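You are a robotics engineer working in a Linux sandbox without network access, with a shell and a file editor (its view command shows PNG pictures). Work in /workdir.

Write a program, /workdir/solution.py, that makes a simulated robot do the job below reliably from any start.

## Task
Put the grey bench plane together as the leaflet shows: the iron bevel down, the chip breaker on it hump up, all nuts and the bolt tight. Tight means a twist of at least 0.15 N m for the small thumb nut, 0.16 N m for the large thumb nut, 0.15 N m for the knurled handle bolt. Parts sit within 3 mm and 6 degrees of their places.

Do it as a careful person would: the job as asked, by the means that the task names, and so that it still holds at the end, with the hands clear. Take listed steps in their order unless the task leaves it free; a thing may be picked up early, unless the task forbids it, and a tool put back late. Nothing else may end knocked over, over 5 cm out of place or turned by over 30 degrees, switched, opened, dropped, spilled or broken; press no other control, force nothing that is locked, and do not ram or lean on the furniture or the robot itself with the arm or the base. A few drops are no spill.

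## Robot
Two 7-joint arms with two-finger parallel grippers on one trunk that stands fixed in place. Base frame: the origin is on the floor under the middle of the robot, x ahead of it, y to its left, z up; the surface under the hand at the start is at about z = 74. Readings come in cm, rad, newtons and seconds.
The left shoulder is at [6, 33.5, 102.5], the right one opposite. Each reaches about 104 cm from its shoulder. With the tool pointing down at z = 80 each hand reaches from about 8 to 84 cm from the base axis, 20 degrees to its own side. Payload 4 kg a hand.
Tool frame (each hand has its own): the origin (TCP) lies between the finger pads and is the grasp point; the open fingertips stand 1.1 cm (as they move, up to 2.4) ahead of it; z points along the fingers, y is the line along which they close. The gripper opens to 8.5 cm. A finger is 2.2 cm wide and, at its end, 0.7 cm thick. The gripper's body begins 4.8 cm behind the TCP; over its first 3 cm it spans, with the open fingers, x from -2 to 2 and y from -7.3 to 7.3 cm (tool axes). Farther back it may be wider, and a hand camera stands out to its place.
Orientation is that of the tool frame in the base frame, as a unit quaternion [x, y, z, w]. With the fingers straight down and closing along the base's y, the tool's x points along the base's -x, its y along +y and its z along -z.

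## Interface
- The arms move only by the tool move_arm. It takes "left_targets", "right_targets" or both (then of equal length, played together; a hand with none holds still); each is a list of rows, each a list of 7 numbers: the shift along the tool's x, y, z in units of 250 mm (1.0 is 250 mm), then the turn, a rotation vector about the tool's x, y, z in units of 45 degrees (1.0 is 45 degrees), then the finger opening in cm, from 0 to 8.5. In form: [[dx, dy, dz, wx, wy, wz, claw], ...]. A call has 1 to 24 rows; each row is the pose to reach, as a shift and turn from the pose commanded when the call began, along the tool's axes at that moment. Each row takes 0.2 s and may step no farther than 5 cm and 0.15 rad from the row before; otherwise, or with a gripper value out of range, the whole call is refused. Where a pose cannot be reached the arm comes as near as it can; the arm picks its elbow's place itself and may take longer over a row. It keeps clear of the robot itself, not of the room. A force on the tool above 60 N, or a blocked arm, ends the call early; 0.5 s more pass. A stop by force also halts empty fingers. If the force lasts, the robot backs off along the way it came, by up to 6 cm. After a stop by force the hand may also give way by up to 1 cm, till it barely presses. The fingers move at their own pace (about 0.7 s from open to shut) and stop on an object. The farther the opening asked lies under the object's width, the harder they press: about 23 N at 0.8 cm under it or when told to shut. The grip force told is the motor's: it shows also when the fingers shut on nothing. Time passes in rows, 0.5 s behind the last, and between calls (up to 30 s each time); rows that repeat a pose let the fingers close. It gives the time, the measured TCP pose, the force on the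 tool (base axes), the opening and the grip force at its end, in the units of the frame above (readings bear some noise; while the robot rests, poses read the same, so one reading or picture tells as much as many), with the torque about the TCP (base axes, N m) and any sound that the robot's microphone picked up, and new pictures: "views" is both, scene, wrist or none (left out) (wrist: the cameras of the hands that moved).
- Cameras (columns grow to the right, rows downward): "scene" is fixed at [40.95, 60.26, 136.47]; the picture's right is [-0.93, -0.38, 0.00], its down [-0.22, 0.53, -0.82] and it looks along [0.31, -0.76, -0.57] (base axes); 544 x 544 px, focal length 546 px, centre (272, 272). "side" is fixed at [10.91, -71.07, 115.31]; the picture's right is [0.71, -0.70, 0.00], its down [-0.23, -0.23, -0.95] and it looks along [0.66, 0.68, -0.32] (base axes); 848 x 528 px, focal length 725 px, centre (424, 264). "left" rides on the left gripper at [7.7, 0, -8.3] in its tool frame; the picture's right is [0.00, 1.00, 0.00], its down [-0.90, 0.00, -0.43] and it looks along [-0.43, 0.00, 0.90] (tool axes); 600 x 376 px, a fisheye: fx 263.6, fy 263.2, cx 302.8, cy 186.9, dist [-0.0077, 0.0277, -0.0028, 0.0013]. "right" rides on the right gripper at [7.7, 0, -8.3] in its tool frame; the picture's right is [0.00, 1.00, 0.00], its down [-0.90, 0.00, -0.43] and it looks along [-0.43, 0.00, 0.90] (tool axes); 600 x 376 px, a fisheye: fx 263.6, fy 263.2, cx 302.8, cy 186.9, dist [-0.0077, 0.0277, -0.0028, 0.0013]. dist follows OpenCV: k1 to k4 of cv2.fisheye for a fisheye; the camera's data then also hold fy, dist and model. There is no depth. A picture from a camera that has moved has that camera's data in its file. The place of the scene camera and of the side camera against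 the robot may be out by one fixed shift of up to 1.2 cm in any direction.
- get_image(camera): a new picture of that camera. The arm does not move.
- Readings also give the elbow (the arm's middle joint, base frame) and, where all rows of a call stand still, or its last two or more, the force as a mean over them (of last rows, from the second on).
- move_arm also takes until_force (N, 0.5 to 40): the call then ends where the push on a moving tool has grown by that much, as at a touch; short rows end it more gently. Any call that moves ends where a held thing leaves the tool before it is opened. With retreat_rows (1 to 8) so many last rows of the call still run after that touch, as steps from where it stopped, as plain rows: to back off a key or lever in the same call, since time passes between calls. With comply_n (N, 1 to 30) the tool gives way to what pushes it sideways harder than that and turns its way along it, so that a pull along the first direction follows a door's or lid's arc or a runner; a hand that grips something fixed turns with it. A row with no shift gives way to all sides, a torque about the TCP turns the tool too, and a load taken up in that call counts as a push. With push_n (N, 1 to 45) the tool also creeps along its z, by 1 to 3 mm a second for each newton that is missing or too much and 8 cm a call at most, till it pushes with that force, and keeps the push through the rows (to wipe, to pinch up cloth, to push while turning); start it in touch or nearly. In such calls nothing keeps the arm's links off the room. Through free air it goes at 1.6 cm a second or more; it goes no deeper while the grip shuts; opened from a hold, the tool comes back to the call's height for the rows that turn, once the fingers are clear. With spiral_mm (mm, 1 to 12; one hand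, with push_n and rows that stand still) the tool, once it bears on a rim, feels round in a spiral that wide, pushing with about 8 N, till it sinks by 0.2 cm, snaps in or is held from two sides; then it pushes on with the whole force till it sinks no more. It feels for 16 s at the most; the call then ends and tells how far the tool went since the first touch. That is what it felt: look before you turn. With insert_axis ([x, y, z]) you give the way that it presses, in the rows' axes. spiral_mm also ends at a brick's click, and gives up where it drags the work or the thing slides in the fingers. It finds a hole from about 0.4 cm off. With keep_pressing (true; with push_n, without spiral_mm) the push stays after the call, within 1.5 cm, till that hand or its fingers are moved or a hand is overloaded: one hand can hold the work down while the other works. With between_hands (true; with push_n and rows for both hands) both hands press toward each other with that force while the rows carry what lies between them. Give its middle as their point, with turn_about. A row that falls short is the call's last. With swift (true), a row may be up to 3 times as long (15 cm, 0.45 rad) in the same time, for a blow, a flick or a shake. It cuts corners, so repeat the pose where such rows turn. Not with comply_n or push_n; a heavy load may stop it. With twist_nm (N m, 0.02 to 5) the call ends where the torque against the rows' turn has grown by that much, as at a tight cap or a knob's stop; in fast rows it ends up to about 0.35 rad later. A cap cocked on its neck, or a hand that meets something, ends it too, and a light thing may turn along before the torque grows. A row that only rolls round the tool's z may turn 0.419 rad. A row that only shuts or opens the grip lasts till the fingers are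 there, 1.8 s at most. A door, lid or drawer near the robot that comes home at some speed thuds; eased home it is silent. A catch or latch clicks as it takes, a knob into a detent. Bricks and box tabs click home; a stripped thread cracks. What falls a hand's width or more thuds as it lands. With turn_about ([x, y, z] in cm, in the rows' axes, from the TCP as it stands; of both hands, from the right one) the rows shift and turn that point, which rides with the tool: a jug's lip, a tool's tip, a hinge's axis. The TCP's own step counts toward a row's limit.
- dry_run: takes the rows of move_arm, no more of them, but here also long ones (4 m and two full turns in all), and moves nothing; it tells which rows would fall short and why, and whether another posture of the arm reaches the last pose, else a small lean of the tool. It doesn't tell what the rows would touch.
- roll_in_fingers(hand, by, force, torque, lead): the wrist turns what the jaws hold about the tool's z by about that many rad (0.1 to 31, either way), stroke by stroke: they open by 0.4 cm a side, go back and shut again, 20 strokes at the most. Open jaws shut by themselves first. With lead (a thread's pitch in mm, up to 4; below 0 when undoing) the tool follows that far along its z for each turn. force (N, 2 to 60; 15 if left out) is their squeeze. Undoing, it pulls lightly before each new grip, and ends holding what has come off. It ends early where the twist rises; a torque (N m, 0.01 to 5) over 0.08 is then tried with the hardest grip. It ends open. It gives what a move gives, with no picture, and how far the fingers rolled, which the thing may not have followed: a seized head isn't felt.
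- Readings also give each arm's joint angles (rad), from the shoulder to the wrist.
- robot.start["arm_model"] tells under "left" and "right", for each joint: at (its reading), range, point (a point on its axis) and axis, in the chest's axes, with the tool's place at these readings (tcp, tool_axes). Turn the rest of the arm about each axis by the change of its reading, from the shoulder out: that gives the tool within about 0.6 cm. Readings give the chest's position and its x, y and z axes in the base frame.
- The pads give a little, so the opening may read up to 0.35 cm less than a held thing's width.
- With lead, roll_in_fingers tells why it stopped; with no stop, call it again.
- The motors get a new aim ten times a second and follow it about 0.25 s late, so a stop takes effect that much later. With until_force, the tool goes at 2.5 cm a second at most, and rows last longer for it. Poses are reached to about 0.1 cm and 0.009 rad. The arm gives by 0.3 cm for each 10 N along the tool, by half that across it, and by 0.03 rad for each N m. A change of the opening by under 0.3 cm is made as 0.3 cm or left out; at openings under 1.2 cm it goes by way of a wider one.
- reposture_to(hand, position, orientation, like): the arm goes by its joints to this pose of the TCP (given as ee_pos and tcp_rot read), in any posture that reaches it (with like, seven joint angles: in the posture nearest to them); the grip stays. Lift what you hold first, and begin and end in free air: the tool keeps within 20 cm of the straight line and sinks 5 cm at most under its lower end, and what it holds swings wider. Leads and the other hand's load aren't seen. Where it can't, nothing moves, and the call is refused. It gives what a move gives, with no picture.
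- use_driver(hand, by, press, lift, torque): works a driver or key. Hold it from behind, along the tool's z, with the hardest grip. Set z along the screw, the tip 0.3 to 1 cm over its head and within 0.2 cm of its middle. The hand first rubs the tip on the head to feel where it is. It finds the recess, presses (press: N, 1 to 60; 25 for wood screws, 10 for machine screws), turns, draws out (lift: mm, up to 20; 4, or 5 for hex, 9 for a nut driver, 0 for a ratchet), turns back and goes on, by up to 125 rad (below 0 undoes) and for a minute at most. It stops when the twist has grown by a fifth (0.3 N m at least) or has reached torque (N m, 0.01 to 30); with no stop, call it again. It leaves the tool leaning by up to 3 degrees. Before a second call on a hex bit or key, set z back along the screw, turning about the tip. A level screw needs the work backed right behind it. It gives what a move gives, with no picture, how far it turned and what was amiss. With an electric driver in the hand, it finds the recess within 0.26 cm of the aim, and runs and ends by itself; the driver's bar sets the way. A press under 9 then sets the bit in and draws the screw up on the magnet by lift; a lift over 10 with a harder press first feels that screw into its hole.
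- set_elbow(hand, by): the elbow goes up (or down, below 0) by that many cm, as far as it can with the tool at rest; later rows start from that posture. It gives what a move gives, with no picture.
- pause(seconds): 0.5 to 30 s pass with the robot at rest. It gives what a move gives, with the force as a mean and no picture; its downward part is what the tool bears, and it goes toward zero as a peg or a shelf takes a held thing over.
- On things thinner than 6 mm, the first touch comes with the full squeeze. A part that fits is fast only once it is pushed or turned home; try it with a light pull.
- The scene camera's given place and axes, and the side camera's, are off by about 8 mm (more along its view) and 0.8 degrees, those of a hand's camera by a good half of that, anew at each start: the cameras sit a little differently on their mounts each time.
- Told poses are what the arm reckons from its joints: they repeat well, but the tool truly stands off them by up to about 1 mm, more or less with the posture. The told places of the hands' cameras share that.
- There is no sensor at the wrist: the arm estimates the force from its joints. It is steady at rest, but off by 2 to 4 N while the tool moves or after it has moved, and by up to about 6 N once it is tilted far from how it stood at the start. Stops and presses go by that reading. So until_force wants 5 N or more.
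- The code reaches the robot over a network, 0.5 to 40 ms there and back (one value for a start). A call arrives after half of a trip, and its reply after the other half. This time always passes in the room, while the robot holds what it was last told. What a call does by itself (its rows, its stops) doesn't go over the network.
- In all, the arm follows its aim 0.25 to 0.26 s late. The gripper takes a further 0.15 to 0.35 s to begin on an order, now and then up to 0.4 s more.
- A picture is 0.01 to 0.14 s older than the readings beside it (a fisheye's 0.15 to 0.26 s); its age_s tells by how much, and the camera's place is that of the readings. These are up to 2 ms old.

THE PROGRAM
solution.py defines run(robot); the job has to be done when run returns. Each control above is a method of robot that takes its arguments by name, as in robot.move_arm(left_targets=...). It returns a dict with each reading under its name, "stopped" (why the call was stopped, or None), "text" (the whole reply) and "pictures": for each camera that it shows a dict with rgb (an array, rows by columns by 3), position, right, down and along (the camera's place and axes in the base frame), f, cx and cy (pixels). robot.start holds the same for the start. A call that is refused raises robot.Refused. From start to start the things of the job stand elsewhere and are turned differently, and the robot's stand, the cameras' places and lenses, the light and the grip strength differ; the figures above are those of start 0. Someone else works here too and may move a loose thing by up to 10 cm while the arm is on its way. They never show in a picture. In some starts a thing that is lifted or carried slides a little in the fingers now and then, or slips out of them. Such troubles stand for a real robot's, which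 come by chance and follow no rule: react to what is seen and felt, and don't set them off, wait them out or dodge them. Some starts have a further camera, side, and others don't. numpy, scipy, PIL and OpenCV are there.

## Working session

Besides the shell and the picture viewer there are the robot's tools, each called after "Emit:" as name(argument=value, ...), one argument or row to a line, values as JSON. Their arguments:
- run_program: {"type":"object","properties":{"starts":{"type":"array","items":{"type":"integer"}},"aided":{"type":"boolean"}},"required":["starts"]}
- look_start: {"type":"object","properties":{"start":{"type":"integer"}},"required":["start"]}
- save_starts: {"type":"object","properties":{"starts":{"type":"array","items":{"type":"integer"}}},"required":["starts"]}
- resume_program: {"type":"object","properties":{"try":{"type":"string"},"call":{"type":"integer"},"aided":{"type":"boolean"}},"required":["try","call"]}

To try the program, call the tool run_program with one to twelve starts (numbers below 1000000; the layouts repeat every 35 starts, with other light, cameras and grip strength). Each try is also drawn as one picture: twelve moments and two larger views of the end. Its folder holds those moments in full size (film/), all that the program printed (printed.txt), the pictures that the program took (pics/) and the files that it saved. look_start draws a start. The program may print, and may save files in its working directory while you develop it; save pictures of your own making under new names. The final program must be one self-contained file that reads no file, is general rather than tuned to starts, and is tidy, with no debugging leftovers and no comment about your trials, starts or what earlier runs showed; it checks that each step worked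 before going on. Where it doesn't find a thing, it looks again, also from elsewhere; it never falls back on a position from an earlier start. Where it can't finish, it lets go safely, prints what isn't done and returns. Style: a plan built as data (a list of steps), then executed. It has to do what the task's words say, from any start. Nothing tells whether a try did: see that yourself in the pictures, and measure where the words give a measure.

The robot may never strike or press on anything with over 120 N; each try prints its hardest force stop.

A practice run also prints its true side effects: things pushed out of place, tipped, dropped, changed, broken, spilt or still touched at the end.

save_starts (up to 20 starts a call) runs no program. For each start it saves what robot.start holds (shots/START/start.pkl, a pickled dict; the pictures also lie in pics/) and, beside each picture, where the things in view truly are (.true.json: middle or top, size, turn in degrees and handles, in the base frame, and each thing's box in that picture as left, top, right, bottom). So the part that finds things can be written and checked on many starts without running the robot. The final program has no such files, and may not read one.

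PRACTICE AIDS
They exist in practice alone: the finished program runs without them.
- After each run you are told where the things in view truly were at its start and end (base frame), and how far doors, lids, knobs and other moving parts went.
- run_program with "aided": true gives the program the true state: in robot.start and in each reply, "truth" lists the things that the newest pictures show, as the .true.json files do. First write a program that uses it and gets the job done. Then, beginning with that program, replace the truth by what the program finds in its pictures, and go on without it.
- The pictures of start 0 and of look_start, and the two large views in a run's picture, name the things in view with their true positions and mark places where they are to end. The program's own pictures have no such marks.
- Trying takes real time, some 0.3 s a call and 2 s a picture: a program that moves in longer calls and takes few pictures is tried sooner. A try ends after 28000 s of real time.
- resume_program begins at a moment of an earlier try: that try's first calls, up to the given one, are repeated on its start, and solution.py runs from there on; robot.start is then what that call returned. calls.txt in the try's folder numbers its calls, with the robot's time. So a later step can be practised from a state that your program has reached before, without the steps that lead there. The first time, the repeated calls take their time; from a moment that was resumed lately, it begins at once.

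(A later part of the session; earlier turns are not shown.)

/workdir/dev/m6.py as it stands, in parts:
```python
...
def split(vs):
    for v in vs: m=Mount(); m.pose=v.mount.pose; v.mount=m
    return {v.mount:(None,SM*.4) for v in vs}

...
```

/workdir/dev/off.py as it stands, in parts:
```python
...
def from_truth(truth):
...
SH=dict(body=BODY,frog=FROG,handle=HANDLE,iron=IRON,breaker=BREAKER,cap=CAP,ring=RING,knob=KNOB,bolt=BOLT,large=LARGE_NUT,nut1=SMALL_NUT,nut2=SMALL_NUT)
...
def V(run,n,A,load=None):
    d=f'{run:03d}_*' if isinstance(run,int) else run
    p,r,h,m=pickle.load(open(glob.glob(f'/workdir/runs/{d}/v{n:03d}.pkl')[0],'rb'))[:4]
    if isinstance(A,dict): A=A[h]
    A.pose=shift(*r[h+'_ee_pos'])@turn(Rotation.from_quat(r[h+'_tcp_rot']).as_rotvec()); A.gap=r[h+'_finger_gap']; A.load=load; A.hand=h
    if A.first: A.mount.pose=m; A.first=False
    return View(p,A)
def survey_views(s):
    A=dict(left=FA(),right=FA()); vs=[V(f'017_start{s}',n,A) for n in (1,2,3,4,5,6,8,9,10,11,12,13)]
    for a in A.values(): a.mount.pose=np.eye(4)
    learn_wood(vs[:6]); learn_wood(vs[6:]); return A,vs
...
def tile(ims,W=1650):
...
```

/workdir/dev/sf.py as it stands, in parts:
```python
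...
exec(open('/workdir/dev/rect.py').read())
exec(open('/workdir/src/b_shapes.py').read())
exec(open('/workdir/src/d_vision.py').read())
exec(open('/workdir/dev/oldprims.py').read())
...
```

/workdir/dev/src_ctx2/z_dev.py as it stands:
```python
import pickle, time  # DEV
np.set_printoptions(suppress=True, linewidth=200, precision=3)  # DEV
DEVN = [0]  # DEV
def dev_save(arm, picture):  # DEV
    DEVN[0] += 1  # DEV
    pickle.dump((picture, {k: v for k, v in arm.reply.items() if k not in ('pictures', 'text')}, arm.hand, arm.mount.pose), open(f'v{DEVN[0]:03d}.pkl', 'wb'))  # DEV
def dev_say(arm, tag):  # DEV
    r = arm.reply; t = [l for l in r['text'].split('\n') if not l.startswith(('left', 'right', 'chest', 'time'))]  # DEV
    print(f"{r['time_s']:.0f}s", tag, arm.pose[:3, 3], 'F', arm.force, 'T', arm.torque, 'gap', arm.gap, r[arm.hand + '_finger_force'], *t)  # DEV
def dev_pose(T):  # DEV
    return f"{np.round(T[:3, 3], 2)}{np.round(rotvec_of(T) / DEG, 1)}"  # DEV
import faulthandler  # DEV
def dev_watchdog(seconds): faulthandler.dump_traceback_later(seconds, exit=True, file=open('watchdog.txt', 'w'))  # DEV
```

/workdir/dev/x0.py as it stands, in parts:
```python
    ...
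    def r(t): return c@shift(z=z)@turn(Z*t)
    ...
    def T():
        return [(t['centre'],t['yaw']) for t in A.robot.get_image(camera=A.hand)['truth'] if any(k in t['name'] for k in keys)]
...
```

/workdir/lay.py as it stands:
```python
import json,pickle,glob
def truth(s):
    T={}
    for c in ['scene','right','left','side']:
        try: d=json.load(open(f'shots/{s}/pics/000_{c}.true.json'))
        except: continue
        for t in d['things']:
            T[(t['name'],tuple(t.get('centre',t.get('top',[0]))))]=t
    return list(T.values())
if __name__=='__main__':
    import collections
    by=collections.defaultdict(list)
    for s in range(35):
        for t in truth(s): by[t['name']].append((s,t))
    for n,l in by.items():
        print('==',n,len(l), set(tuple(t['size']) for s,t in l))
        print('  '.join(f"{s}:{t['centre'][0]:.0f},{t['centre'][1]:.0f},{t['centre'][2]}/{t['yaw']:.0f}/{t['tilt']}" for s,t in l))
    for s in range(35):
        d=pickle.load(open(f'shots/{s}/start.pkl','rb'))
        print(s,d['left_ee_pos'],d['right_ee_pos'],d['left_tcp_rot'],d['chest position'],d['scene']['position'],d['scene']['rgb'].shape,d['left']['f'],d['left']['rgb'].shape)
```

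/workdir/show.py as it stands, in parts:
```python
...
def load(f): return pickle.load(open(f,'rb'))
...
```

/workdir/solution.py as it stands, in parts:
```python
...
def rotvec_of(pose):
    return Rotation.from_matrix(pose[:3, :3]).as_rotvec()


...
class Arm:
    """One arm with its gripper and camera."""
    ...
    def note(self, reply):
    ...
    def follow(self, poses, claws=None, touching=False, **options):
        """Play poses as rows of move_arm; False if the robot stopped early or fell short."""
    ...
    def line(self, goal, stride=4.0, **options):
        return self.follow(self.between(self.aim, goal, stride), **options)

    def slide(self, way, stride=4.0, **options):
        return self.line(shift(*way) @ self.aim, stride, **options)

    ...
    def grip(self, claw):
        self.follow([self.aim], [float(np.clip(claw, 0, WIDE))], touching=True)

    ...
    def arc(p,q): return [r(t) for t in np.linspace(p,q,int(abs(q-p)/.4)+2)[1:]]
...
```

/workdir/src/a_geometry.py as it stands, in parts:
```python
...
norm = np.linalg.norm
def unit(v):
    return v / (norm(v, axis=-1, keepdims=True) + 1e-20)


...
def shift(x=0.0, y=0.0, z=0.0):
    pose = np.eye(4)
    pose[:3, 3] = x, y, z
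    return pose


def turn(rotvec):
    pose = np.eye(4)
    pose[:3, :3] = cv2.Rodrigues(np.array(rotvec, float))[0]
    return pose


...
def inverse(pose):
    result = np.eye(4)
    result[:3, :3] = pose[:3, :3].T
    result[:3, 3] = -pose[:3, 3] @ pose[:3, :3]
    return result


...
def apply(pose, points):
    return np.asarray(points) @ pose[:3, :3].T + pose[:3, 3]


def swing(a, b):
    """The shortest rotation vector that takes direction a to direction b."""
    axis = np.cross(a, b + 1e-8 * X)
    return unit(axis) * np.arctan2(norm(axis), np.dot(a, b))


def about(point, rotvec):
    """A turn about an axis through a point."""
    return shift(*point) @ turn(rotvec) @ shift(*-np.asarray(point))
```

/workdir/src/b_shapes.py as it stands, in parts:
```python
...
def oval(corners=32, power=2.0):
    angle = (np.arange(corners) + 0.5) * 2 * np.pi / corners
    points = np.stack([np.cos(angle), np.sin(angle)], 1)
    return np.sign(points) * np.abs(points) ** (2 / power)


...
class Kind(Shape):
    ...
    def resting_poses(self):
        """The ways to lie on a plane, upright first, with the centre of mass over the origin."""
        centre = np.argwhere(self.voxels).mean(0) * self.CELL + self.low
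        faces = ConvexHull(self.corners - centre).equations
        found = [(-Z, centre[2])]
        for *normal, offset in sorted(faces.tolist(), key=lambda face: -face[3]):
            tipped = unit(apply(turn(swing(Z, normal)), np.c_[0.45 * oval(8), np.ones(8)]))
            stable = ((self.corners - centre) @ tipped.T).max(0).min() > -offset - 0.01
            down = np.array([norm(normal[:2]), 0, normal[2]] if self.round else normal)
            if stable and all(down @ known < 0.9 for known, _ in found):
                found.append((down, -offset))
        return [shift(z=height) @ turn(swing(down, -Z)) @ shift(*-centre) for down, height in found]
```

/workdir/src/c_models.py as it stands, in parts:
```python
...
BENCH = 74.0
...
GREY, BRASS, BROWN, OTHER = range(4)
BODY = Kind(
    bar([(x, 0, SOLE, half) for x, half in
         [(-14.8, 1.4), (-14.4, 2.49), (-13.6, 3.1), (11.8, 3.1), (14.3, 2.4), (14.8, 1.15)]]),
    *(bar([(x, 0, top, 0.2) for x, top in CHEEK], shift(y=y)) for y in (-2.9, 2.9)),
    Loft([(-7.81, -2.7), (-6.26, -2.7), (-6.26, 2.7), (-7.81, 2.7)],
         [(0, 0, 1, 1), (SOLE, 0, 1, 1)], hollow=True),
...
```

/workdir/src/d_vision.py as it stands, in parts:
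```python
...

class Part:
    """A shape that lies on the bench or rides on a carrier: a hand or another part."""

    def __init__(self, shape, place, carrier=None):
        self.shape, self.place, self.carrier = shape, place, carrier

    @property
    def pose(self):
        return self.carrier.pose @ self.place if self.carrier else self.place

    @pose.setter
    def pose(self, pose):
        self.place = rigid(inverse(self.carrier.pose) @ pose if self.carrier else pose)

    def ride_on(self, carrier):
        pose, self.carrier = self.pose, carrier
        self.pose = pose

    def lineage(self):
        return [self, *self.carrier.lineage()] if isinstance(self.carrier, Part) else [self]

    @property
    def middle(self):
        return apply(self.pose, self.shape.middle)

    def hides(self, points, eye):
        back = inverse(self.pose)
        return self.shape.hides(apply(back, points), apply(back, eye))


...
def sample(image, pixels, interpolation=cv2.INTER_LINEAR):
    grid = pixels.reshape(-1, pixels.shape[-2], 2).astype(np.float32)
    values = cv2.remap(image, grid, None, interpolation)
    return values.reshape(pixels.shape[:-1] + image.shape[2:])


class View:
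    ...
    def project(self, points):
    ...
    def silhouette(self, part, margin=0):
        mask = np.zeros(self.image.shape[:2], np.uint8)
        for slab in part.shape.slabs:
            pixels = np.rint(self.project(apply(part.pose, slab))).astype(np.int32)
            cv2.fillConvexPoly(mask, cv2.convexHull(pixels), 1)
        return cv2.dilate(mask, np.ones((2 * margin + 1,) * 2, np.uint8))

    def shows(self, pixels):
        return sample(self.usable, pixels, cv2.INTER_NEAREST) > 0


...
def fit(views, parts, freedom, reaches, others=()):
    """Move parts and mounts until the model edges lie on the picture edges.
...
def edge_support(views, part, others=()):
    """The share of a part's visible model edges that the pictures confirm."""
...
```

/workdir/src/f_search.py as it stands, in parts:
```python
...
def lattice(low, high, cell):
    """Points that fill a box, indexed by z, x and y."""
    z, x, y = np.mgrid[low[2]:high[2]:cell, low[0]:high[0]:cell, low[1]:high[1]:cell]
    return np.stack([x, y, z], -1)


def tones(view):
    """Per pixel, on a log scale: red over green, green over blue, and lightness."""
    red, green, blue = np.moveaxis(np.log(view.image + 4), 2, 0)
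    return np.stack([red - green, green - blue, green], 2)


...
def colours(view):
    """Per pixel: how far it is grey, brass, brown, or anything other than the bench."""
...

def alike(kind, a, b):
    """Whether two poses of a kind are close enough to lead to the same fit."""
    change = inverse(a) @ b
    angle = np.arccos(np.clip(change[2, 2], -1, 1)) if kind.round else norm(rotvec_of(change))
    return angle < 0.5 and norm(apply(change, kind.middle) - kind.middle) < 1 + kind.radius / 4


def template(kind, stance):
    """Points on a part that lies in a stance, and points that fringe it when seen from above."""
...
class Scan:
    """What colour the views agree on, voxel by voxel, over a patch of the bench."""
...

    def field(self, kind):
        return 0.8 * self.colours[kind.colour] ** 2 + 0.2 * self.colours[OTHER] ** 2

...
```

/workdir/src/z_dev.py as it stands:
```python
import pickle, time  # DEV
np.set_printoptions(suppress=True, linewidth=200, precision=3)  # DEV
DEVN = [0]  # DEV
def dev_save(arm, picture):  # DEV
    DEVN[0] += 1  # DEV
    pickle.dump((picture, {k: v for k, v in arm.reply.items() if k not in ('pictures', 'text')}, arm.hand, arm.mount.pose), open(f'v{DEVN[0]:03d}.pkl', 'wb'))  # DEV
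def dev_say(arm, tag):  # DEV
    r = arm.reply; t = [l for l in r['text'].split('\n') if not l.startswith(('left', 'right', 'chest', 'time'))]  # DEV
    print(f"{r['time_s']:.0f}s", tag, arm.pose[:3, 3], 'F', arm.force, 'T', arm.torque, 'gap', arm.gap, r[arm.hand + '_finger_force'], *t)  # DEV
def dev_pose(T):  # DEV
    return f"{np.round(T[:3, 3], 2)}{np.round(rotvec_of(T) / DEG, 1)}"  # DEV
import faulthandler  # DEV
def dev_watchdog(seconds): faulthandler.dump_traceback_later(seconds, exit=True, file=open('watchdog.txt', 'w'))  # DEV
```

```bash
cd /workdir; python3 - <<'E'
p='src/b_shapes.py'; s=open(p).read()
s=s.replace("np.c_[0.45 * oval(8), np.ones(8)]","np.c_[0.4 * oval(180), np.ones(180)]")
s=s.replace('''            tipped = unit(apply(turn(swing(Z, normal)), np.c_[0.4 * oval(180), np.ones(180)]))
''','''            tipped = apply(turn(swing(Z, normal)), cone)
''').replace('''        found = [(-Z, centre[2])]
''','''        found, cone = [(-Z, centre[2])], unit(np.c_[0.4 * oval(180), np.ones(180)])
''')
open(p,'w').write(s)
p='src/f_search.py'; s=open(p).read()
a=s.index('    def field(self, kind)')
s=s[:a]+'''    def footprint(self, part):
        mask = np.zeros(self.colours.shape[2:], np.uint8)
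        for slab in part.shape.slabs:
            cells = self.cells(apply(part.pose, slab))[:, :0:-1].astype(np.int32)
            cv2.fillConvexPoly(mask, cv2.convexHull(cells), 1)
        return ndimage.maximum_filter(mask, 3) > 0

    def field(self, kind, known):
        """A kind's colour, less that of known parts and of things too broad to be parts."""
        broad = ndimage.grey_opening(self.colours[OTHER, 0], 25, mode="nearest") > 0.5
        spoken_for = np.any([broad, *map(self.footprint, known)], 0)
        return (0.8 * self.colours[kind.colour] ** 2 + 0.2 * self.colours[OTHER] ** 2) * ~spoken_for

    def guesses(self, kind, field, count=60):
        """The likeliest poses of a kind that rests on the bench or on its stand."""
        border = int(2 * kind.radius / self.CELL) + 6
        padded, (rows, columns) = np.pad(field, border), field.shape[1:]

        def mean_at(points):
            cells = self.cells(points) + border
            return sum(padded[z, x:x + rows, y:y + columns] for z, x, y in cells) / len(cells)

        found, chosen = [], []
        for stance in kind.stances:
            inside, fringe = template(kind, stance)
            yaws = 1 if kind.round and abs(stance[2, 2]) > 0.99 else int(8 + 4 * kind.radius)
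            for yaw in np.linspace(0, 2 * np.pi, yaws, False):
                pose = shift(*self.low) @ turn(Z * yaw)
                score = mean_at(apply(pose, inside)) - 1.3 * mean_at(apply(pose, fringe))
                peaks = np.argwhere((score == ndimage.maximum_filter(score, 9)) & (score > 0.1))
                found += [(score[x, y], shift(x * self.CELL, y * self.CELL) @ pose @ stance)
                          for x, y in peaks[np.argsort(-score[tuple(peaks.T)])[:4 + 16 // yaws]]]
        for _, pose in sorted(found, key=lambda entry: -entry[0]):
            if len(chosen) < count and not any(alike(kind, pose, other) for other in chosen):
                chosen.append(pose)
        return chosen

    def propped(self, kind, field, pose):
        """A guess lifted and tilted into the colour, for a part that leans on something."""
        chance, limit = np.random.default_rng(0), np.array(field.shape) - 1
        skin = chance.choice(kind.skin, 200)

        def merit(trial):
            points = apply(trial, skin)
            inside = field[tuple(np.clip(self.cells(points), 0, limit).T)]
            return np.mean(inside * (points[:, 2] > BENCH - 0.2))

        for scale in np.geomspace(1, 0.15, 15):
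            steps = chance.normal(0, scale * np.repeat([0.6, 0.2], 3), (30, 6))
            middle = apply(pose, kind.middle)
            pose = max([pose, *(shift(*s[:3]) @ about(middle, s[3:]) @ pose for s in steps)],
                       key=merit)
        return pose

    def find(self, kind, known, near):
        """The best match for a kind among the things not yet known, or None."""
        def likeness(part):
            return colour_match(clearest(self.views, part), part, known) - 0.003 * norm(
                part.middle[:2] - near[:2])

        def fitted(pose, spread):
            part = Part(kind, pose)
            views = clearest(self.views, part)
            fit(views, [part], {part: (shift(*part.middle), spread)}, [6, 3, 2, 1.5], known)
            support = edge_support(views, part, known)
            return support + likeness(part), support, part

        same = [part for part in known if part.shape.colour == kind.colour]
        field = self.field(kind, same)
        guesses = sorted((Part(kind, pose) for pose in self.guesses(kind, field)), key=likeness)
        fits = [fitted(guess.pose, RESTING) for guess in guesses[-8:]]
        for guess in guesses[-4:]:
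            merit, support, part = fitted(self.propped(kind, field, guess.pose), LOOSE)
            fits.append((merit - 0.12, support, part))
        self.fits = fits  # DEV
        _, support, part = max(fits, key=lambda entry: entry[0], default=(0, 0, None))
        return part.pose if support > 0.5 else None
'''
s=s.replace('''def alike(kind, a, b)''','''def clearest(views, part, count=5):
    """The nearest of the views that show most of a part."""
    def clarity(view):
        shown = view.shows(view.project(apply(part.pose, part.shape.skin[::3])))
        return shown.mean() / norm(view.pose[:3, 3] - part.middle)
    return sorted(views, key=clarity)[-count:]


def colour_match(views, part, known):
    """How well a part's silhouettes agree with the patches of its colour, up to 1."""
    wrong, total = 0, 1
    for view in views:
        rim = int(np.clip(0.8 * view.lens["f"] / norm(view.pose[:3, 3] - part.middle), 2, 20))
        inside = view.silhouette(part)
        counted = cv2.dilate(inside, np.ones((2 * rim + 1,) * 2, np.uint8)) & view.usable
        for other in known:
            if norm(other.middle - part.middle) < other.shape.radius + part.shape.radius + 3:
                counted &= ~view.silhouette(other, 1)
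        classes, inside = colours(view)[counted > 0], inside[counted > 0] > 0
        own, other = classes[:, part.shape.colour], classes[:, OTHER]
        wrong += np.sum(1 - (0.4 * own + 0.6 * other)[inside]) + np.sum(own[~inside])
        total += min(inside.sum(), (~inside).sum())
    return (total - 1 - wrong) / total


def alike(kind, a, b)''')
open(p,'w').write(s)
p='src/d_vision.py'; s=open(p).read()
s=s.replace('''class Part:''','''RESTING = np.array([1, 1, 0.005, 0.002, 0.002, 0.2])
LOOSE = np.array([1, 1, 0.5, 0.15, 0.15, 0.2])
MOUNTED = np.array([0.5, 0.5, 0.7, 0.01, 0.01, 0.01])


class Part:''',1)
open(p,'w').write(s)
E
cat > /tmp/t1.py <<'E'
import time; t0=time.time()
exec(open('/workdir/dev/off.py').read()); cv2.setNumThreads(1)
print([len(k.rests) for k in SH.values()],time.time()-t0)
for S in map(int,sys.argv[1:]):
  A,vs=survey_views(S); T=from_truth(truth(S%35))
  t0=time.time(); sc=Scan(vs,(28,-30),(96,42))
  gs=sorted((Part(BODY,p) for p in sc.guesses(BODY,sc.field(BODY,[])) if p[2,2]>.9),key=lambda p:colour_match(clearest(vs,p),p,[]))[::-1][:4]
  res=[]
  for b in gs:
    for a in A.values(): a.mount.pose=np.eye(4)
    fit(vs,[b],{b:(b.pose,RESTING),**{a.mount:(None,MOUNTED) for a in A.values()}},[12,8,5,3,2,1.5])
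    res.append((edge_support(vs,b),b,[a.mount.pose for a in A.values()]))
  print(S,[round(float(r[0]),2) for r in res],round(time.time()-t0)); _,b,ms=max(res,key=lambda r:r[0])
  for a,m in zip(A.values(),ms): a.mount.pose=m
  print(' body',dev_pose(inverse(T['body'].pose)@b.pose),*[dev_pose(m) for m in ms])
  sc=Scan(vs,(24,-58),(96,52)); P={'body':b}
  for n in 'frog iron breaker cap handle knob ring large nut1 nut2 bolt'.split():
    k=SH[n]; t0=time.time(); p=sc.find(k,list(P.values()),P['iron' if n=='breaker' else 'body'].middle)
    def err(q): return min(norm(apply(q,k.middle)-t.middle) for t in T.values() if t.shape is k)
    fs=sorted(enumerate(sc.fits),key=lambda f:-f[1][0])
    print(' ',n,round(time.time()-t0),*[f"{i}:{m:.2f}/{s:.2f}/{err(q.pose):.1f}/{q.pose[2,2]:.1f}/{(q.pose[:3,0]@T[n].pose[:3,0]):.0f} " for i,(m,s,q) in fs[:4]])
    if p is not None: P[n]=Part(k,p)
  pickle.dump(({n:p.pose for n,p in P.items()},ms),open(f'/tmp/det{S}.pkl','wb'))
E
export OMP_NUM_THREADS=1 OPENBLAS_NUM_THREADS=1; timeout 500 python3 /tmp/t1.py 69 62 > /tmp/o1 2>&1 & timeout 500 python3 /tmp/t1.py 53 37 >/tmp/o2 2>&1; wait; cat /tmp/o1 /tmp/o2
```

```text
[5, 7, 4, 2, 2, 4, 3, 3, 3, 3, 3, 3] 1.490264892578125
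69 [0.74, 0.35, 0.28, 0.23] 18
 body [-0.03  0.09 -0.  ][-0.   0.   0.2] [0.02 0.19 0.34][-0.3 -0.4 -0.1] [0.23 0.38 0.59][-0.  -0.1  0.2]
  frog 8 7:1.53/0.87/0.1/1.0/1  11:1.42/0.86/0.2/1.0/1  10:0.81/0.40/0.6/-0.4/0  6:0.75/0.28/0.6/-0.4/0 
  iron 5 7:1.73/0.91/0.1/1.0/1  8:1.62/0.92/0.1/-1.0/1  11:1.62/0.91/0.1/1.0/1  6:1.40/0.67/0.1/1.0/-1 
  breaker 5 7:1.77/0.88/0.1/1.0/1  11:1.65/0.89/0.1/1.0/1  6:1.43/0.61/0.0/1.0/-1  10:1.31/0.60/0.1/1.0/-1 
  cap 6 7:1.46/0.78/0.4/1.0/1  10:1.22/0.61/0.6/-0.9/1  11:1.20/0.58/0.6/0.9/1  6:0.83/0.32/1.4/-1.0/1 
  handle 6 11:1.46/0.84/2.1/0.4/1  7:0.94/0.41/4.6/0.0/1  8:0.78/0.47/1.9/0.8/0  5:0.54/0.22/4.4/1.0/1 
  knob 3 6:1.55/0.92/0.0/1.0/1  10:1.46/0.94/0.0/1.0/1  9:1.08/0.67/0.4/0.9/-1  7:1.03/0.47/0.1/-1.0/-1 
  ring 3 7:1.80/0.96/0.1/-1.0/-1  6:1.75/0.91/0.1/1.0/1  11:1.65/0.94/0.1/-1.0/-1  10:1.52/0.77/0.2/0.9/1 
  large 4 6:1.64/0.91/0.1/1.0/1  10:1.53/0.90/0.1/1.0/1  7:1.28/0.59/0.3/-1.0/-1  11:1.11/0.52/0.7/-0.9/-1 
  nut1 3 2:1.67/0.96/0.1/1.0/1  3:1.56/0.92/0.0/1.0/1  5:1.14/0.47/0.2/-0.0/0  4:1.11/0.48/0.1/-0.0/0 
  nut2 3 5:1.56/0.92/0.0/1.0/1  9:1.44/0.92/0.0/1.0/1  2:1.22/0.61/0.1/-1.0/-1  1:1.19/0.59/0.2/-0.0/-0 
  bolt 4 6:1.10/0.74/0.0/1.0/1  10:0.68/0.47/0.9/1.0/1  7:0.44/0.08/31.4/1.0/1  9:0.42/0.36/35.9/-1.0/-1 
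62 [0.88, 0.48, 0.36, 0.39] 17
 body [ 0.01  0.09 -0.  ][ 0. -0. -0.] [-0.23 -0.39 -0.03][-0.1  0.3 -0.1] [-0.03  0.01  0.9 ][-0.1  0.1 -0.3]
  frog 7 7:1.50/0.89/0.1/1.0/1  11:1.38/0.89/0.1/1.0/1  4:0.82/0.39/0.6/-0.4/0  8:0.73/0.48/1.2/-0.6/1 
  iron 4 7:1.73/0.91/0.1/1.0/1  9:1.62/0.93/0.1/-1.0/1  11:1.62/0.92/0.1/1.0/1  6:1.39/0.66/0.1/1.0/-1 
  breaker 4 7:1.77/0.88/0.1/1.0/1  11:1.64/0.87/0.1/1.0/1  9:1.64/0.87/0.3/-1.0/1  6:1.41/0.58/0.1/1.0/-1 
  cap 7 7:1.63/0.85/0.1/1.0/1  11:1.47/0.82/0.1/1.0/1  10:1.41/0.74/0.2/-1.0/1  6:0.92/0.42/1.9/-1.0/1 
  handle 6 7:1.29/0.67/0.9/1.0/1  8:0.82/0.47/0.7/1.0/-1  6:0.80/0.39/1.7/-1.0/-1  10:0.77/0.41/0.9/-1.0/-1 
  knob 3 7:1.38/0.84/0.1/1.0/1  11:1.27/0.84/0.1/1.0/1  5:0.86/0.39/0.2/-1.0/-1  8:0.85/0.60/1.0/0.6/-1 
  ring 2 3:0.45/0.36/43.6/1.0/1  5:0.43/0.27/47.3/0.0/-0  6:0.42/0.29/49.0/1.0/1  7:0.41/0.29/48.8/-1.0/-1 
  large 2 6:1.63/0.86/0.1/1.0/1  10:1.53/0.87/0.2/1.0/1  7:1.43/0.65/0.1/-1.0/-1  11:0.99/0.33/0.4/-0.7/-1 
  nut1 2 4:1.53/0.85/0.1/1.0/1  8:1.43/0.87/0.1/1.0/1  5:1.28/0.53/0.2/-0.0/-0  1:1.25/0.53/0.1/0.0/0 
  nut2 3 3:1.64/0.88/0.0/1.0/1  6:1.28/0.53/0.2/-0.0/-0  4:1.25/0.53/0.1/0.0/0  5:1.23/0.50/0.3/-1.0/-1 
  bolt 2 5:1.13/0.73/0.1/1.0/1  9:1.00/0.73/0.1/1.0/1  11:0.65/0.27/52.2/1.0/1  7:0.61/0.11/51.7/1.0/1 
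[5, 7, 4, 2, 2, 4, 3, 3, 3, 3, 3, 3] 1.8534119129180908
53 [0.46, 0.86, 0.36, 0.28] 16
 body [-0.   -0.02  0.  ][-0.  -0.  -0.5] [ 0.12 -0.17  0.54][ 0.2  0.1 -0.1] [-0.1  -0.05 -0.1 ][0.2 1.5 0.3]
  frog 7 7:1.39/0.74/0.1/1.0/1  11:1.37/0.83/0.3/1.0/1  6:0.86/0.38/0.6/-0.4/0  10:0.79/0.43/0.8/-0.3/0 
  iron 5 7:1.70/0.91/0.0/1.0/1  8:1.61/0.93/0.0/-1.0/1  11:1.58/0.91/0.0/1.0/1  6:1.36/0.66/0.0/1.0/-1 
  breaker 4 7:1.79/0.90/0.0/1.0/1  11:1.67/0.90/0.1/1.0/1  9:1.63/0.87/0.3/-1.0/1  6:1.45/0.62/0.1/1.0/-1 
  cap 6 7:1.60/0.80/0.1/1.0/1  10:1.48/0.81/0.1/-1.0/1  11:1.44/0.77/0.2/1.0/1  6:0.88/0.37/1.9/-1.0/1 
  handle 7 2:1.26/0.76/0.0/1.0/1  6:0.77/0.44/1.4/-1.0/-1  7:0.72/0.29/0.3/-1.0/1  10:0.72/0.36/1.3/-1.0/-1 
  knob 3 7:1.64/0.90/0.3/0.1/0  11:1.55/0.91/0.2/0.0/-0  3:1.10/0.59/0.6/0.1/0  9:0.96/0.49/1.1/-0.9/-1 
  ring 3 6:1.54/0.82/0.1/-1.0/-1  7:1.48/0.77/0.0/1.0/1  4:1.37/0.83/28.0/1.0/1  11:1.32/0.65/0.3/0.9/1 
  large 4 7:1.78/0.90/0.1/1.0/1  6:1.55/0.68/0.1/-1.0/-1  10:1.42/0.67/0.6/-1.0/-1  11:1.39/0.65/0.5/0.8/1 
  nut1 3 6:1.64/0.83/0.0/1.0/1  2:1.63/0.93/0.0/1.0/1  10:1.51/0.85/0.2/1.0/1  7:1.28/0.52/0.2/-1.0/-1 
  nut2 3 7:1.63/0.93/0.0/1.0/1  11:1.51/0.91/0.1/1.0/1  4:1.20/0.54/0.2/-0.0/-0  8:1.12/0.55/0.5/0.1/-0 
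  bolt 3 3:0.94/0.61/0.1/1.0/1  7:0.82/0.62/0.2/1.0/1  8:0.79/0.41/30.1/-0.2/-1  5:0.66/0.23/43.1/-1.0/-1 
37 [0.75, 0.43, 0.24, 0.3] 17
 body [-0.02  0.04 -0.  ][-0.   0.   0.5] [-0.16  0.61  0.36][-0.2 -0.2  0.5] [-0.01  0.48 -1.02][-0.8  0.2  0.2]
  frog 7 7:1.31/0.79/0.1/1.0/1  11:1.21/0.81/0.2/1.0/1  6:0.77/0.23/53.6/1.0/-1  5:0.71/0.22/53.1/-0.4/-0 
  iron 4 6:1.67/0.88/0.1/1.0/1  9:1.58/0.90/0.1/-1.0/1  10:1.57/0.90/0.1/1.0/1  7:1.36/0.65/0.1/1.0/-1 
  breaker 4 1:1.72/0.87/0.0/1.0/1  7:1.72/0.86/0.0/1.0/1  11:1.59/0.85/0.0/1.0/1  9:1.55/0.82/0.3/-1.0/1 
  cap 6 7:1.63/0.80/0.1/1.0/1  10:1.52/0.83/0.2/-1.0/1  11:1.35/0.72/0.4/1.0/1  6:1.24/0.59/1.8/-1.0/1 
  handle 6 11:1.25/0.86/0.4/1.0/1  7:1.20/0.71/0.1/1.0/1  0:1.20/0.70/0.1/1.0/1  10:0.69/0.43/1.0/-1.0/-1 
  knob 3 7:1.47/0.82/0.1/1.0/1  11:1.37/0.84/0.2/1.0/1  6:1.12/0.50/0.1/-1.0/-1  10:1.01/0.48/0.3/-1.0/-1 
  ring 2 6:1.16/0.91/0.0/-1.0/-1  7:1.13/0.87/0.0/1.0/1  4:0.68/0.58/1.3/-0.0/0  8:0.52/0.56/1.4/0.1/-0 
  large 3 6:1.71/0.86/0.1/1.0/1  10:1.57/0.83/0.0/1.0/1  7:1.52/0.67/0.1/-1.0/-1  11:1.25/0.53/0.6/-0.8/-1 
  nut1 3 0:1.45/0.79/0.1/1.0/1  7:1.45/0.72/0.1/1.0/1  11:1.38/0.78/0.3/1.0/1  3:1.21/0.49/0.2/0.0/0 
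  nut2 3 7:1.45/0.72/0.1/1.0/1  11:1.38/0.78/0.3/1.0/1  3:1.21/0.49/0.2/0.0/0  4:1.20/0.50/0.2/0.0/0 
  bolt 2 0:0.86/0.50/0.2/1.0/1  7:0.65/0.15/31.8/-1.0/-1  5:0.62/0.15/79.4/1.0/1  6:0.54/0.06/79.0/-1.0/-1 
```

```bash
cd /workdir; cat > /tmp/t2.py <<'E'
exec(open('/workdir/dev/off.py').read())
ims=[]
for S in (69,62,53,37):
  A,vs=survey_views(S); Pp,ms=pickle.load(open(f'/tmp/det{S}.pkl','rb')); T=from_truth(truth(S%35))
  for a,m in zip(A.values(),ms): a.mount.pose=m
  P={n:Part(SH[n],p) for n,p in Pp.items()}; t0=time.time()
  v7=V(f'017_start{S}',7,A)
  fit(vs+[v7],list(P.values()),{**{p:(shift(*p.middle),RESTING) for p in P.values()},**{a.mount:(None,MOUNTED) for a in A.values()}},[3,2,1.5])
  print(S,round(time.time()-t0),*[dev_pose(a.mount.pose) for a in A.values()],[round(float(edge_support(clearest(vs,p),p,P.values())),2) for p in P.values()])
  g=lattice((24,-58,74.2),(96,52,74.3),.4); tot=0; W=.05; tot2=0
  for v in vs:
    t=cv2.GaussianBlur(tones(v),(0,0),.8)*np.float32([3,3,1]); e=norm(cv2.morphologyEx(t,cv2.MORPH_GRADIENT,np.ones((3,3))),axis=2)
    e=cv2.dilate(np.minimum(e,.25),np.ones((3,3)))
    px=v.project(g); w=v.shows(px)*unit(v.pose[:3,3]-g)[...,2]**3; tot=tot+sample(e,px)*w; W=W+w
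  ims.append(cv2.resize(cv2.applyColorMap((np.clip(tot/W/.25,0,1)[0,::-1,::-1]*255).astype(np.uint8),cv2.COLORMAP_JET),None,fx=2.4,fy=2.4))
tile(ims,1400)
E
timeout 500 python3 /tmp/t2.py
```

```text
69 3 [0.02 0.2  0.34][-0.3 -0.4 -0.1] [0.22 0.39 0.58][ 0.  -0.   0.1] [0.82, 0.86, 0.91, 0.88, 0.79, 0.84, 0.92, 0.97, 0.91, 0.97, 0.92, 0.73]
62 3 [-0.22 -0.4  -0.02][-0.1  0.3 -0.1] [-0.04  0.01  0.9 ][-0.1  0.1 -0.3] [0.9, 0.89, 0.92, 0.88, 0.84, 0.7, 0.87, 0.86, 0.87, 0.88, 0.71]
53 3 [ 0.12 -0.16  0.54][ 0.3  0.  -0.1] [-0.06 -0.06 -0.04][0.2 1.4 0.4] [0.87, 0.83, 0.92, 0.89, 0.79, 0.74, 0.92, 0.87, 0.87, 0.82, 0.94, 0.61]
37 2 [-0.15  0.61  0.36][-0.2 -0.2  0.5] [-0.01  0.54 -1.1 ][-0.8  0.2  0.3] [0.77, 0.81, 0.91, 0.85, 0.79, 0.87, 0.84, 0.92, 0.88, 0.76, 0.73]
```

View /tmp/a.png

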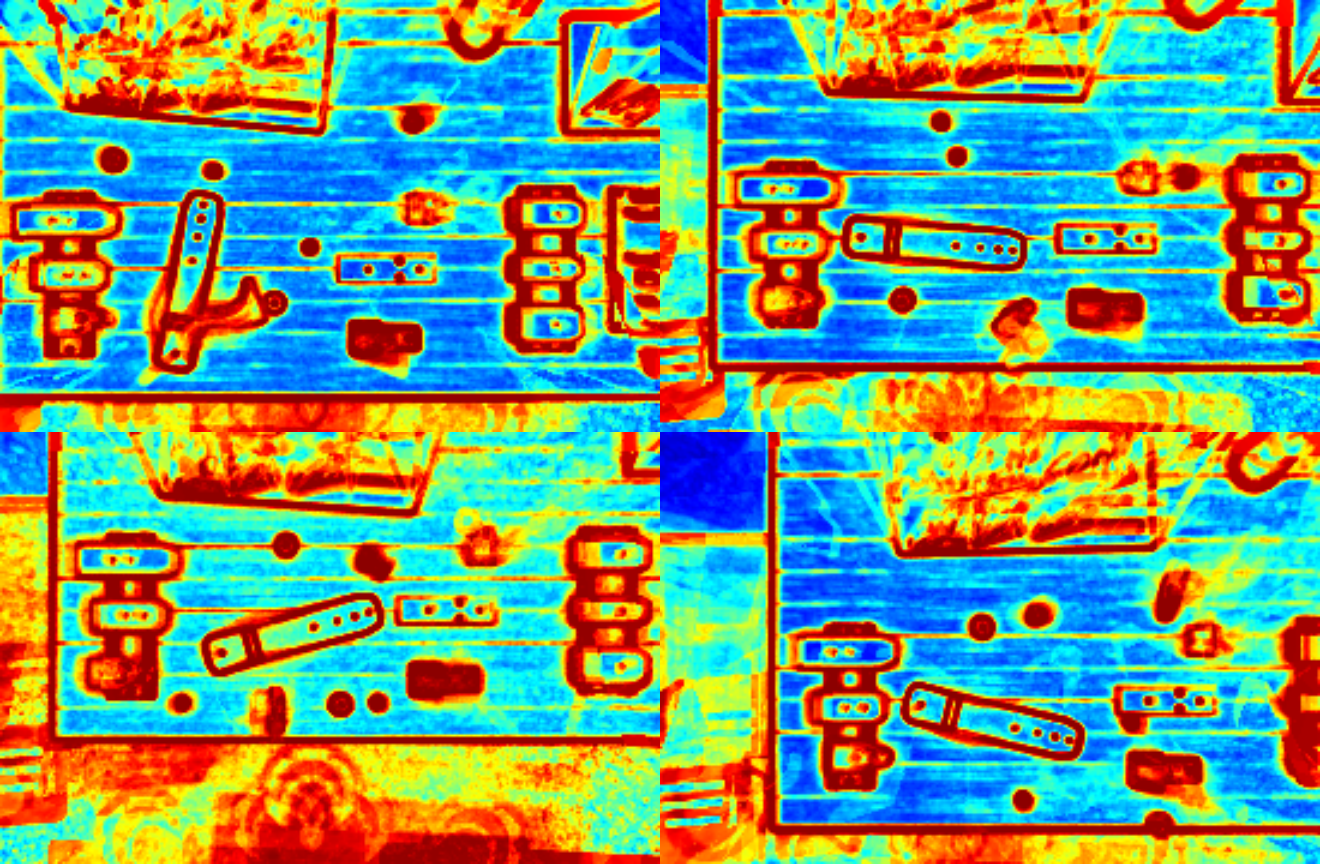

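```bash
cd /workdir; sed -n 49,56p runs/018_start129/calls.txt; cat src/[a-e]_*.py src/z_dev.py > solution.py; cat >> solution.py <<'E'
def run(robot):
    dev_watchdog(300)
    A=Arm(robot,'left'); A.claw=A.gap; dev_say(A,'start')
    A.grip(3.15); dev_say(A,'grip')
    for k in range(2):
        A.slide(Z*1.0,1); dev_say(A,'lift')
    A.grip(0); dev_say(A,'hard')
    for k in range(3):
        A.note(robot.pause(seconds=2)); dev_say(A,'wait')
    A.slide(Z*7,1.5); dev_say(A,'lift')
    A.note(robot.pause(seconds=3)); dev_say(A,'wait')
E
```

```text
49 84.8 s pause
50 84.8 s get_image
51 86.4 s move_arm
52 87.7 s move_arm
53 89.5 s move_arm
54 90.2 s move_arm
55 92.4 s move_arm
56 93.2 s move_arm
```

Emit:
resume_program(
  try="018_start129",
  call=51,
)

```text
start 129: the program ran to its end; ended at 103 s after 9 calls; force stops 0; side effects: none; picture: runs/019_start129/film.png
truly, at the start (base frame, cm): grey plane body middle [55.3, 7.7, 77.6], turned -88.0 degrees; plane frog middle [44.5, -16.8, 75.2], turned -90.0 degrees; plane handle middle [62.9, -32.6, 79.7], turned 80.0 degrees; new plane iron middle [64.0, 35.2, 75.7], turned -90.0 degrees; blued chip breaker middle [55.0, 35.1, 75.9], turned -90.0 degrees; brass lever cap middle [47.5, 33.5, 76.0], turned -89.0 degrees; steel knob ring middle [38.9, 17.6, 74.4], turned 121.0 degrees; plane knob middle [40.3, 9.9, 76.6], turned 135.0 degrees; small thumb nut middle [47.8, 9.3, 74.9], turned -2.0 degrees; knurled handle bolt middle [66.0, -23.5, 81.2], turned -90.0 degrees; large thumb nut middle [67.4, 2.9, 74.7], turned 74.0 degrees; small thumb nut middle [46.8, 16.6, 74.9], turned -159.0 degrees
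truly, at the end (base frame, cm): grey plane body middle [55.2, 7.9, 77.6], turned -89.0 degrees; plane frog middle [44.5, -16.8, 75.2], turned -90.0 degrees; plane handle middle [62.9, -32.6, 79.7], turned 80.0 degrees; new plane iron middle [64.0, 35.2, 75.7], turned -90.0 degrees; blued chip breaker middle [55.0, 35.1, 75.9], turned -90.0 degrees; brass lever cap middle [47.5, 33.5, 76.0], turned -89.0 degrees; steel knob ring middle [54.9, 20.1, 74.9], turned 126.0 degrees; plane knob middle [40.1, 9.7, 76.6], turned 177.0 degrees; small thumb nut middle [47.8, 9.3, 74.9], turned -2.0 degrees; knurled handle bolt middle [66.0, -23.5, 81.2], turned -90.0 degrees; large thumb nut middle [67.4, 2.9, 74.7], turned 74.0 degrees; small thumb nut middle [46.8, 16.6, 74.9], turned -159.0 degrees; wide chip breaker middle [47.0, -44.0, 75.6], turned -90.0 degrees; narrow chip breaker middle [56.0, -44.0, 75.6], turned -90.0 degrees
86s start [40.4   9.95 78.64] F [-1.7  0.4  1.6] T [-0.11 -0.3  -0.23] gap 6.08 0.0
88s grip [40.4   9.96 78.62] F [-1.6  0.4  1.6] T [-0.11 -0.29 -0.23] gap 3.48 15.4
88s lift [40.36  9.99 79.67] F [-1.1  0.6 -1.1] T [-0.18 -0.08 -0.13] gap 3.48 16.5
89s lift [40.36  9.94 80.67] F [-1.4 -0.6 -0.4] T [ 0.12 -0.13 -0.15] gap 3.48 15.6
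90s hard [40.36  9.94 80.67] F [-1.3 -0.7 -0.4] T [ 0.13 -0.11 -0.16] gap 3.48 40.9
93s wait [40.36  9.94 80.67] F [-1.3 -0.7 -0.4] T [ 0.14 -0.11 -0.16] gap 3.48 41.1
96s wait [40.36  9.94 80.67] F [-1.3 -0.6 -0.4] T [ 0.11 -0.12 -0.15] gap 3.48 40.8
98s wait [40.36  9.94 80.67] F [-1.3 -0.6 -0.4] T [ 0.11 -0.11 -0.16] gap 3.48 40.8
99s lift [40.41  9.91 87.7 ] F [-2.1  0.2 -1.1] T [-0.09 -0.28 -0.1 ] gap 1.95 1.5 stopped in row 5 (left hand): the held thing left the tool; the commanded pose is now the measured one
103s wait [40.4   9.93 87.71] F [-2.7  0.1 -1.5] T [-0.04 -0.35 -0.02] gap 0.0 34.0
```

```bash
cd /workdir; tail -8 runs/018_start164/calls.txt; cat src/[a-e]_*.py src/z_dev.py > solution.py; cat >> solution.py <<'E'
def run(robot):
    dev_watchdog(900)
    A=Arm(robot,'left'); A.claw=2.8; dev_say(A,'start')
    def T(): return [(t['centre'],t['yaw']) for t in robot.get_image(camera='left')['truth'] if 'small' in t['name'] and t['centre'][2]>78]
    def strokes(a,claw,n=1,step=.4):
        k=int(np.ceil(a/step)); arc=[A.aim@turn(-Z*a*i/k) for i in range(k+1)]
        return A.follow((arc+arc[::-1])*n,([2.8]*(k+1)+[claw]*(k+1))*n,touching=True)
    for i in range(4):
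        A.follow([A.aim@shift(z=.13)],touching=True); strokes(2.4,1.6,3); print(A.reply['time_s'],A.squeeze,A.stopped,T())
    A.grip(2.8); A.follow([A.aim@turn(-Z*.4*i) for i in (1,2,3)],touching=True)
    for step in (.4,.4,.4,.4,.1,.1,.1,.04,.04):
        strokes(.4,0,1,step); t=A.torque[2]; f=A.force; q=A.squeeze; p=A.pose; A.grip(2.8); print(step,q,round(t,2),round(t-A.torque[2],2),f-A.force,round(rotvec_of(inverse(p)@A.pose)[2],4),T())
    for kw in (dict(by=.4,force=60,torque=.2),dict(by=.4,force=60,torque=.2),dict(by=3,force=40,torque=.22,lead=1.25)):
        j=A.joints; A.note(robot.roll_in_fingers(hand='left',**kw)); dev_say(A,str(kw)); print(A.joints-j,T())
E
```

```text
109 131.8 s move_arm
110 132.9 s move_arm
111 133.0 s get_image
112 135.2 s move_arm
113 136.4 s move_arm
114 138.5 s move_arm
115 140.3 s move_arm
116 140.3 s get_image
```

Emit:
resume_program(
  try="018_start164",
  call=116,
  aided=true,
)

```text
start 164: the program ran to its end; ended at 309 s after 51 calls; force stops 0; side effects: none; picture: runs/020_start164/film.png
truly, at the start (base frame, cm): grey plane body middle [55.3, 7.7, 77.6], turned -88.0 degrees; plane frog middle [44.5, -16.8, 75.2], turned -90.0 degrees; plane handle middle [62.9, -32.6, 79.7], turned 80.0 degrees; new plane iron middle [64.0, 35.2, 75.7], turned -90.0 degrees; blued chip breaker middle [55.0, 35.1, 75.9], turned -90.0 degrees; brass lever cap middle [47.5, 33.5, 76.0], turned -89.0 degrees; steel knob ring middle [38.9, 17.6, 74.4], turned 121.0 degrees; plane knob middle [40.3, 9.9, 76.6], turned 135.0 degrees; small thumb nut middle [47.8, 9.3, 74.9], turned -2.0 degrees; knurled handle bolt middle [66.0, -23.5, 81.2], turned -90.0 degrees; large thumb nut middle [67.4, 2.9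, 74.7], turned 74.0 degrees; small thumb nut middle [46.8, 16.6, 74.9], turned -159.0 degrees; plane leaflet middle [84.8, 21.8, 87.3], turned -89.0 degrees; wide chip breaker middle [47.0, -44.0, 75.6], turned -90.0 degrees; narrow chip breaker middle [56.0, -44.0, 75.6], turned -90.0 degrees
truly, at the end (base frame, cm): grey plane body middle [55.0, 7.8, 77.6], turned -87.0 degrees; plane frog middle [44.5, -16.8, 75.2], turned -90.0 degrees; plane handle middle [62.9, -32.6, 79.7], turned 80.0 degrees; new plane iron middle [64.0, 35.2, 75.7], turned -90.0 degrees; blued chip breaker middle [55.0, 35.1, 75.9], turned -90.0 degrees; brass lever cap middle [47.5, 33.5, 76.0], turned -89.0 degrees; steel knob ring middle [54.3, 19.9, 74.9], turned 122.0 degrees; plane knob middle [54.3, 19.9, 77.9], turned 138.0 degrees; small thumb nut middle [54.4, 20.0, 81.4], turned -125.0 degrees; knurled handle bolt middle [66.0, -23.5, 81.2], turned -90.0 degrees; large thumb nut middle [67.4, 2.9, 74.7], turned 74.0 degrees; small thumb nut middle [46.8, 16.6, 74.9], turned -159.0 degrees; plane leaflet middle [84.8, 21.8, 87.3], turned -89.0 degrees; wide chip breaker middle [47.0, -44.0, 75.6], turned -90.0 degrees; narrow chip breaker middle [56.0, -44.0, 75.6], turned -90.0 degrees
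140s start [54.28 19.93 84.01] F [ 0.1  0.9 -0.4] T [-0.07  0.04  0.06] gap 2.8 0.1 taken
156.0 12.0 None [([54.4, 19.9, 81.7], 164.0)]
172.5 12.0 None [([54.2, 19.9, 81.6], 119.0)]
189.1 12.6 None [([54.3, 20.0, 81.5], 74.0)]
205.6 11.7 None [([54.2, 20.0, 81.4], -116.0)]
0.4 20.6 -0.01 0.0 [-2.6  1.7  0.5] 0.0 [([54.2, 20.0, 81.4], -120.0)]
0.4 20.7 0.11 0.1 [-2.5  0.3  1. ] 0.0 [([54.2, 20.0, 81.4], -120.0)]
0.4 20.5 0.02 -0.02 [-2.3  1.   0.6] 0.0 [([54.2, 20.0, 81.4], -121.0)]
0.4 20.1 0.02 0.03 [-2.9  1.1  1.1] -0.0 [([54.3, 20.0, 81.4], -121.0)]
0.1 20.8 0.11 0.15 [-2.1  0.7  0.9] 0.0018 [([54.3, 20.0, 81.4], -121.0)]
0.1 21.3 0.09 0.11 [-3.   0.7  1.2] 0.0 [([54.3, 20.0, 81.4], -121.0)]
0.1 20.2 0.16 0.11 [-2.2  0.5  1.2] 0.0 [([54.3, 20.0, 81.4], -121.0)]
0.04 20.7 0.16 0.02 [-3.3  1.   0.2] 0.0045 [([54.3, 20.0, 81.4], -122.0)]
0.04 21.0 0.12 -0.03 [-2.9  0.3 -0.3] 0.0089 [([54.3, 20.0, 81.4], -122.0)]
263s {'by': 0.4, 'force': 60, 'torque': 0.2} [54.19 19.85 83.49] F [ 0.1 -1.7  0. ] T [ 0.35 -0.01  0.05] gap 3.16 0.1 fingers rolled: 0.157 strokes: 2 stopped: the twist at the wrist rose to the torque asked for
[-0.042  0.017 -0.071  0.002  0.056  0.016  0.215] [([54.4, 20.0, 81.4], -123.0)]
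269s {'by': 0.4, 'force': 60, 'torque': 0.2} [54.18 19.87 83.51] F [-0.4  0.   0. ] T [-0.02  0.04  0.1 ] gap 3.16 0.2 fingers rolled: 0.401 strokes: 1
[-0.051  0.03  -0.1   -0.002  0.089  0.035  0.328] [([54.4, 20.0, 81.4], -123.0)]
309s {'by': 3, 'force': 40, 'torque': 0.22, 'lead': 1.25} [54.43 19.98 83.6 ] F [0. 0. 0.] T [ 0.18  0.13 -0.06] gap 3.2 0.1 fingers rolled: 3.002 strokes: 5
[-0.068  0.051 -0.133 -0.007  0.113  0.051  0.424] [([54.4, 20.0, 81.4], -125.0)]
```

```bash
cd /workdir; tail -2 runs/020_start164/calls.txt; cat src/[a-e]_*.py src/z_dev.py > solution.py; cat >> solution.py <<'E'
def run(robot):
    dev_watchdog(900)
    A=Arm(robot,'left'); A.claw=2.8; dev_say(A,'start')
    def T(): return [(t['centre'],t['yaw']) for t in robot.get_image(camera='left')['truth'] if 'small' in t['name'] and t['centre'][2]>78]
    c=A.aim
    for claw in (0,1.6):
        A.grip(2.8); A.line(shift(z=.5)@c); A.slide(-Z*.15); A.grip(claw); dev_say(A,'grip')
        for i in range(5):
            A.slide(-Z*.18,touching=True); print(round(A.aim[2,3],2),A.pose[2,3],A.force,A.squeeze)
        A.note(robot.pause(seconds=1)); print(A.pose[2,3],A.force)
        A.note(robot.pause(seconds=2)); print(A.pose[2,3],A.force)
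        A.grip(2.8); print('open',A.pose[2,3],A.force,T())
    A.line(c)
    for step,n in ((.05,2),)*4+((-.05,2),)*4+((.02,3),)*4+((.2,1),)*3+((-.2,1),)*3:
        A.follow([A.aim@turn(Z*step*(i+1)) for i in range(n)],touching=True); t=A.torque[2]; e=rotvec_of(inverse(A.aim)@A.pose)[2]
        A.note(robot.pause(seconds=1)); print('free',step,t,A.torque[2],round(e,4),round(rotvec_of(inverse(A.aim)@A.pose)[2],4))
E
```

```text
166 309.1 s roll_in_fingers
167 309.1 s get_image
```

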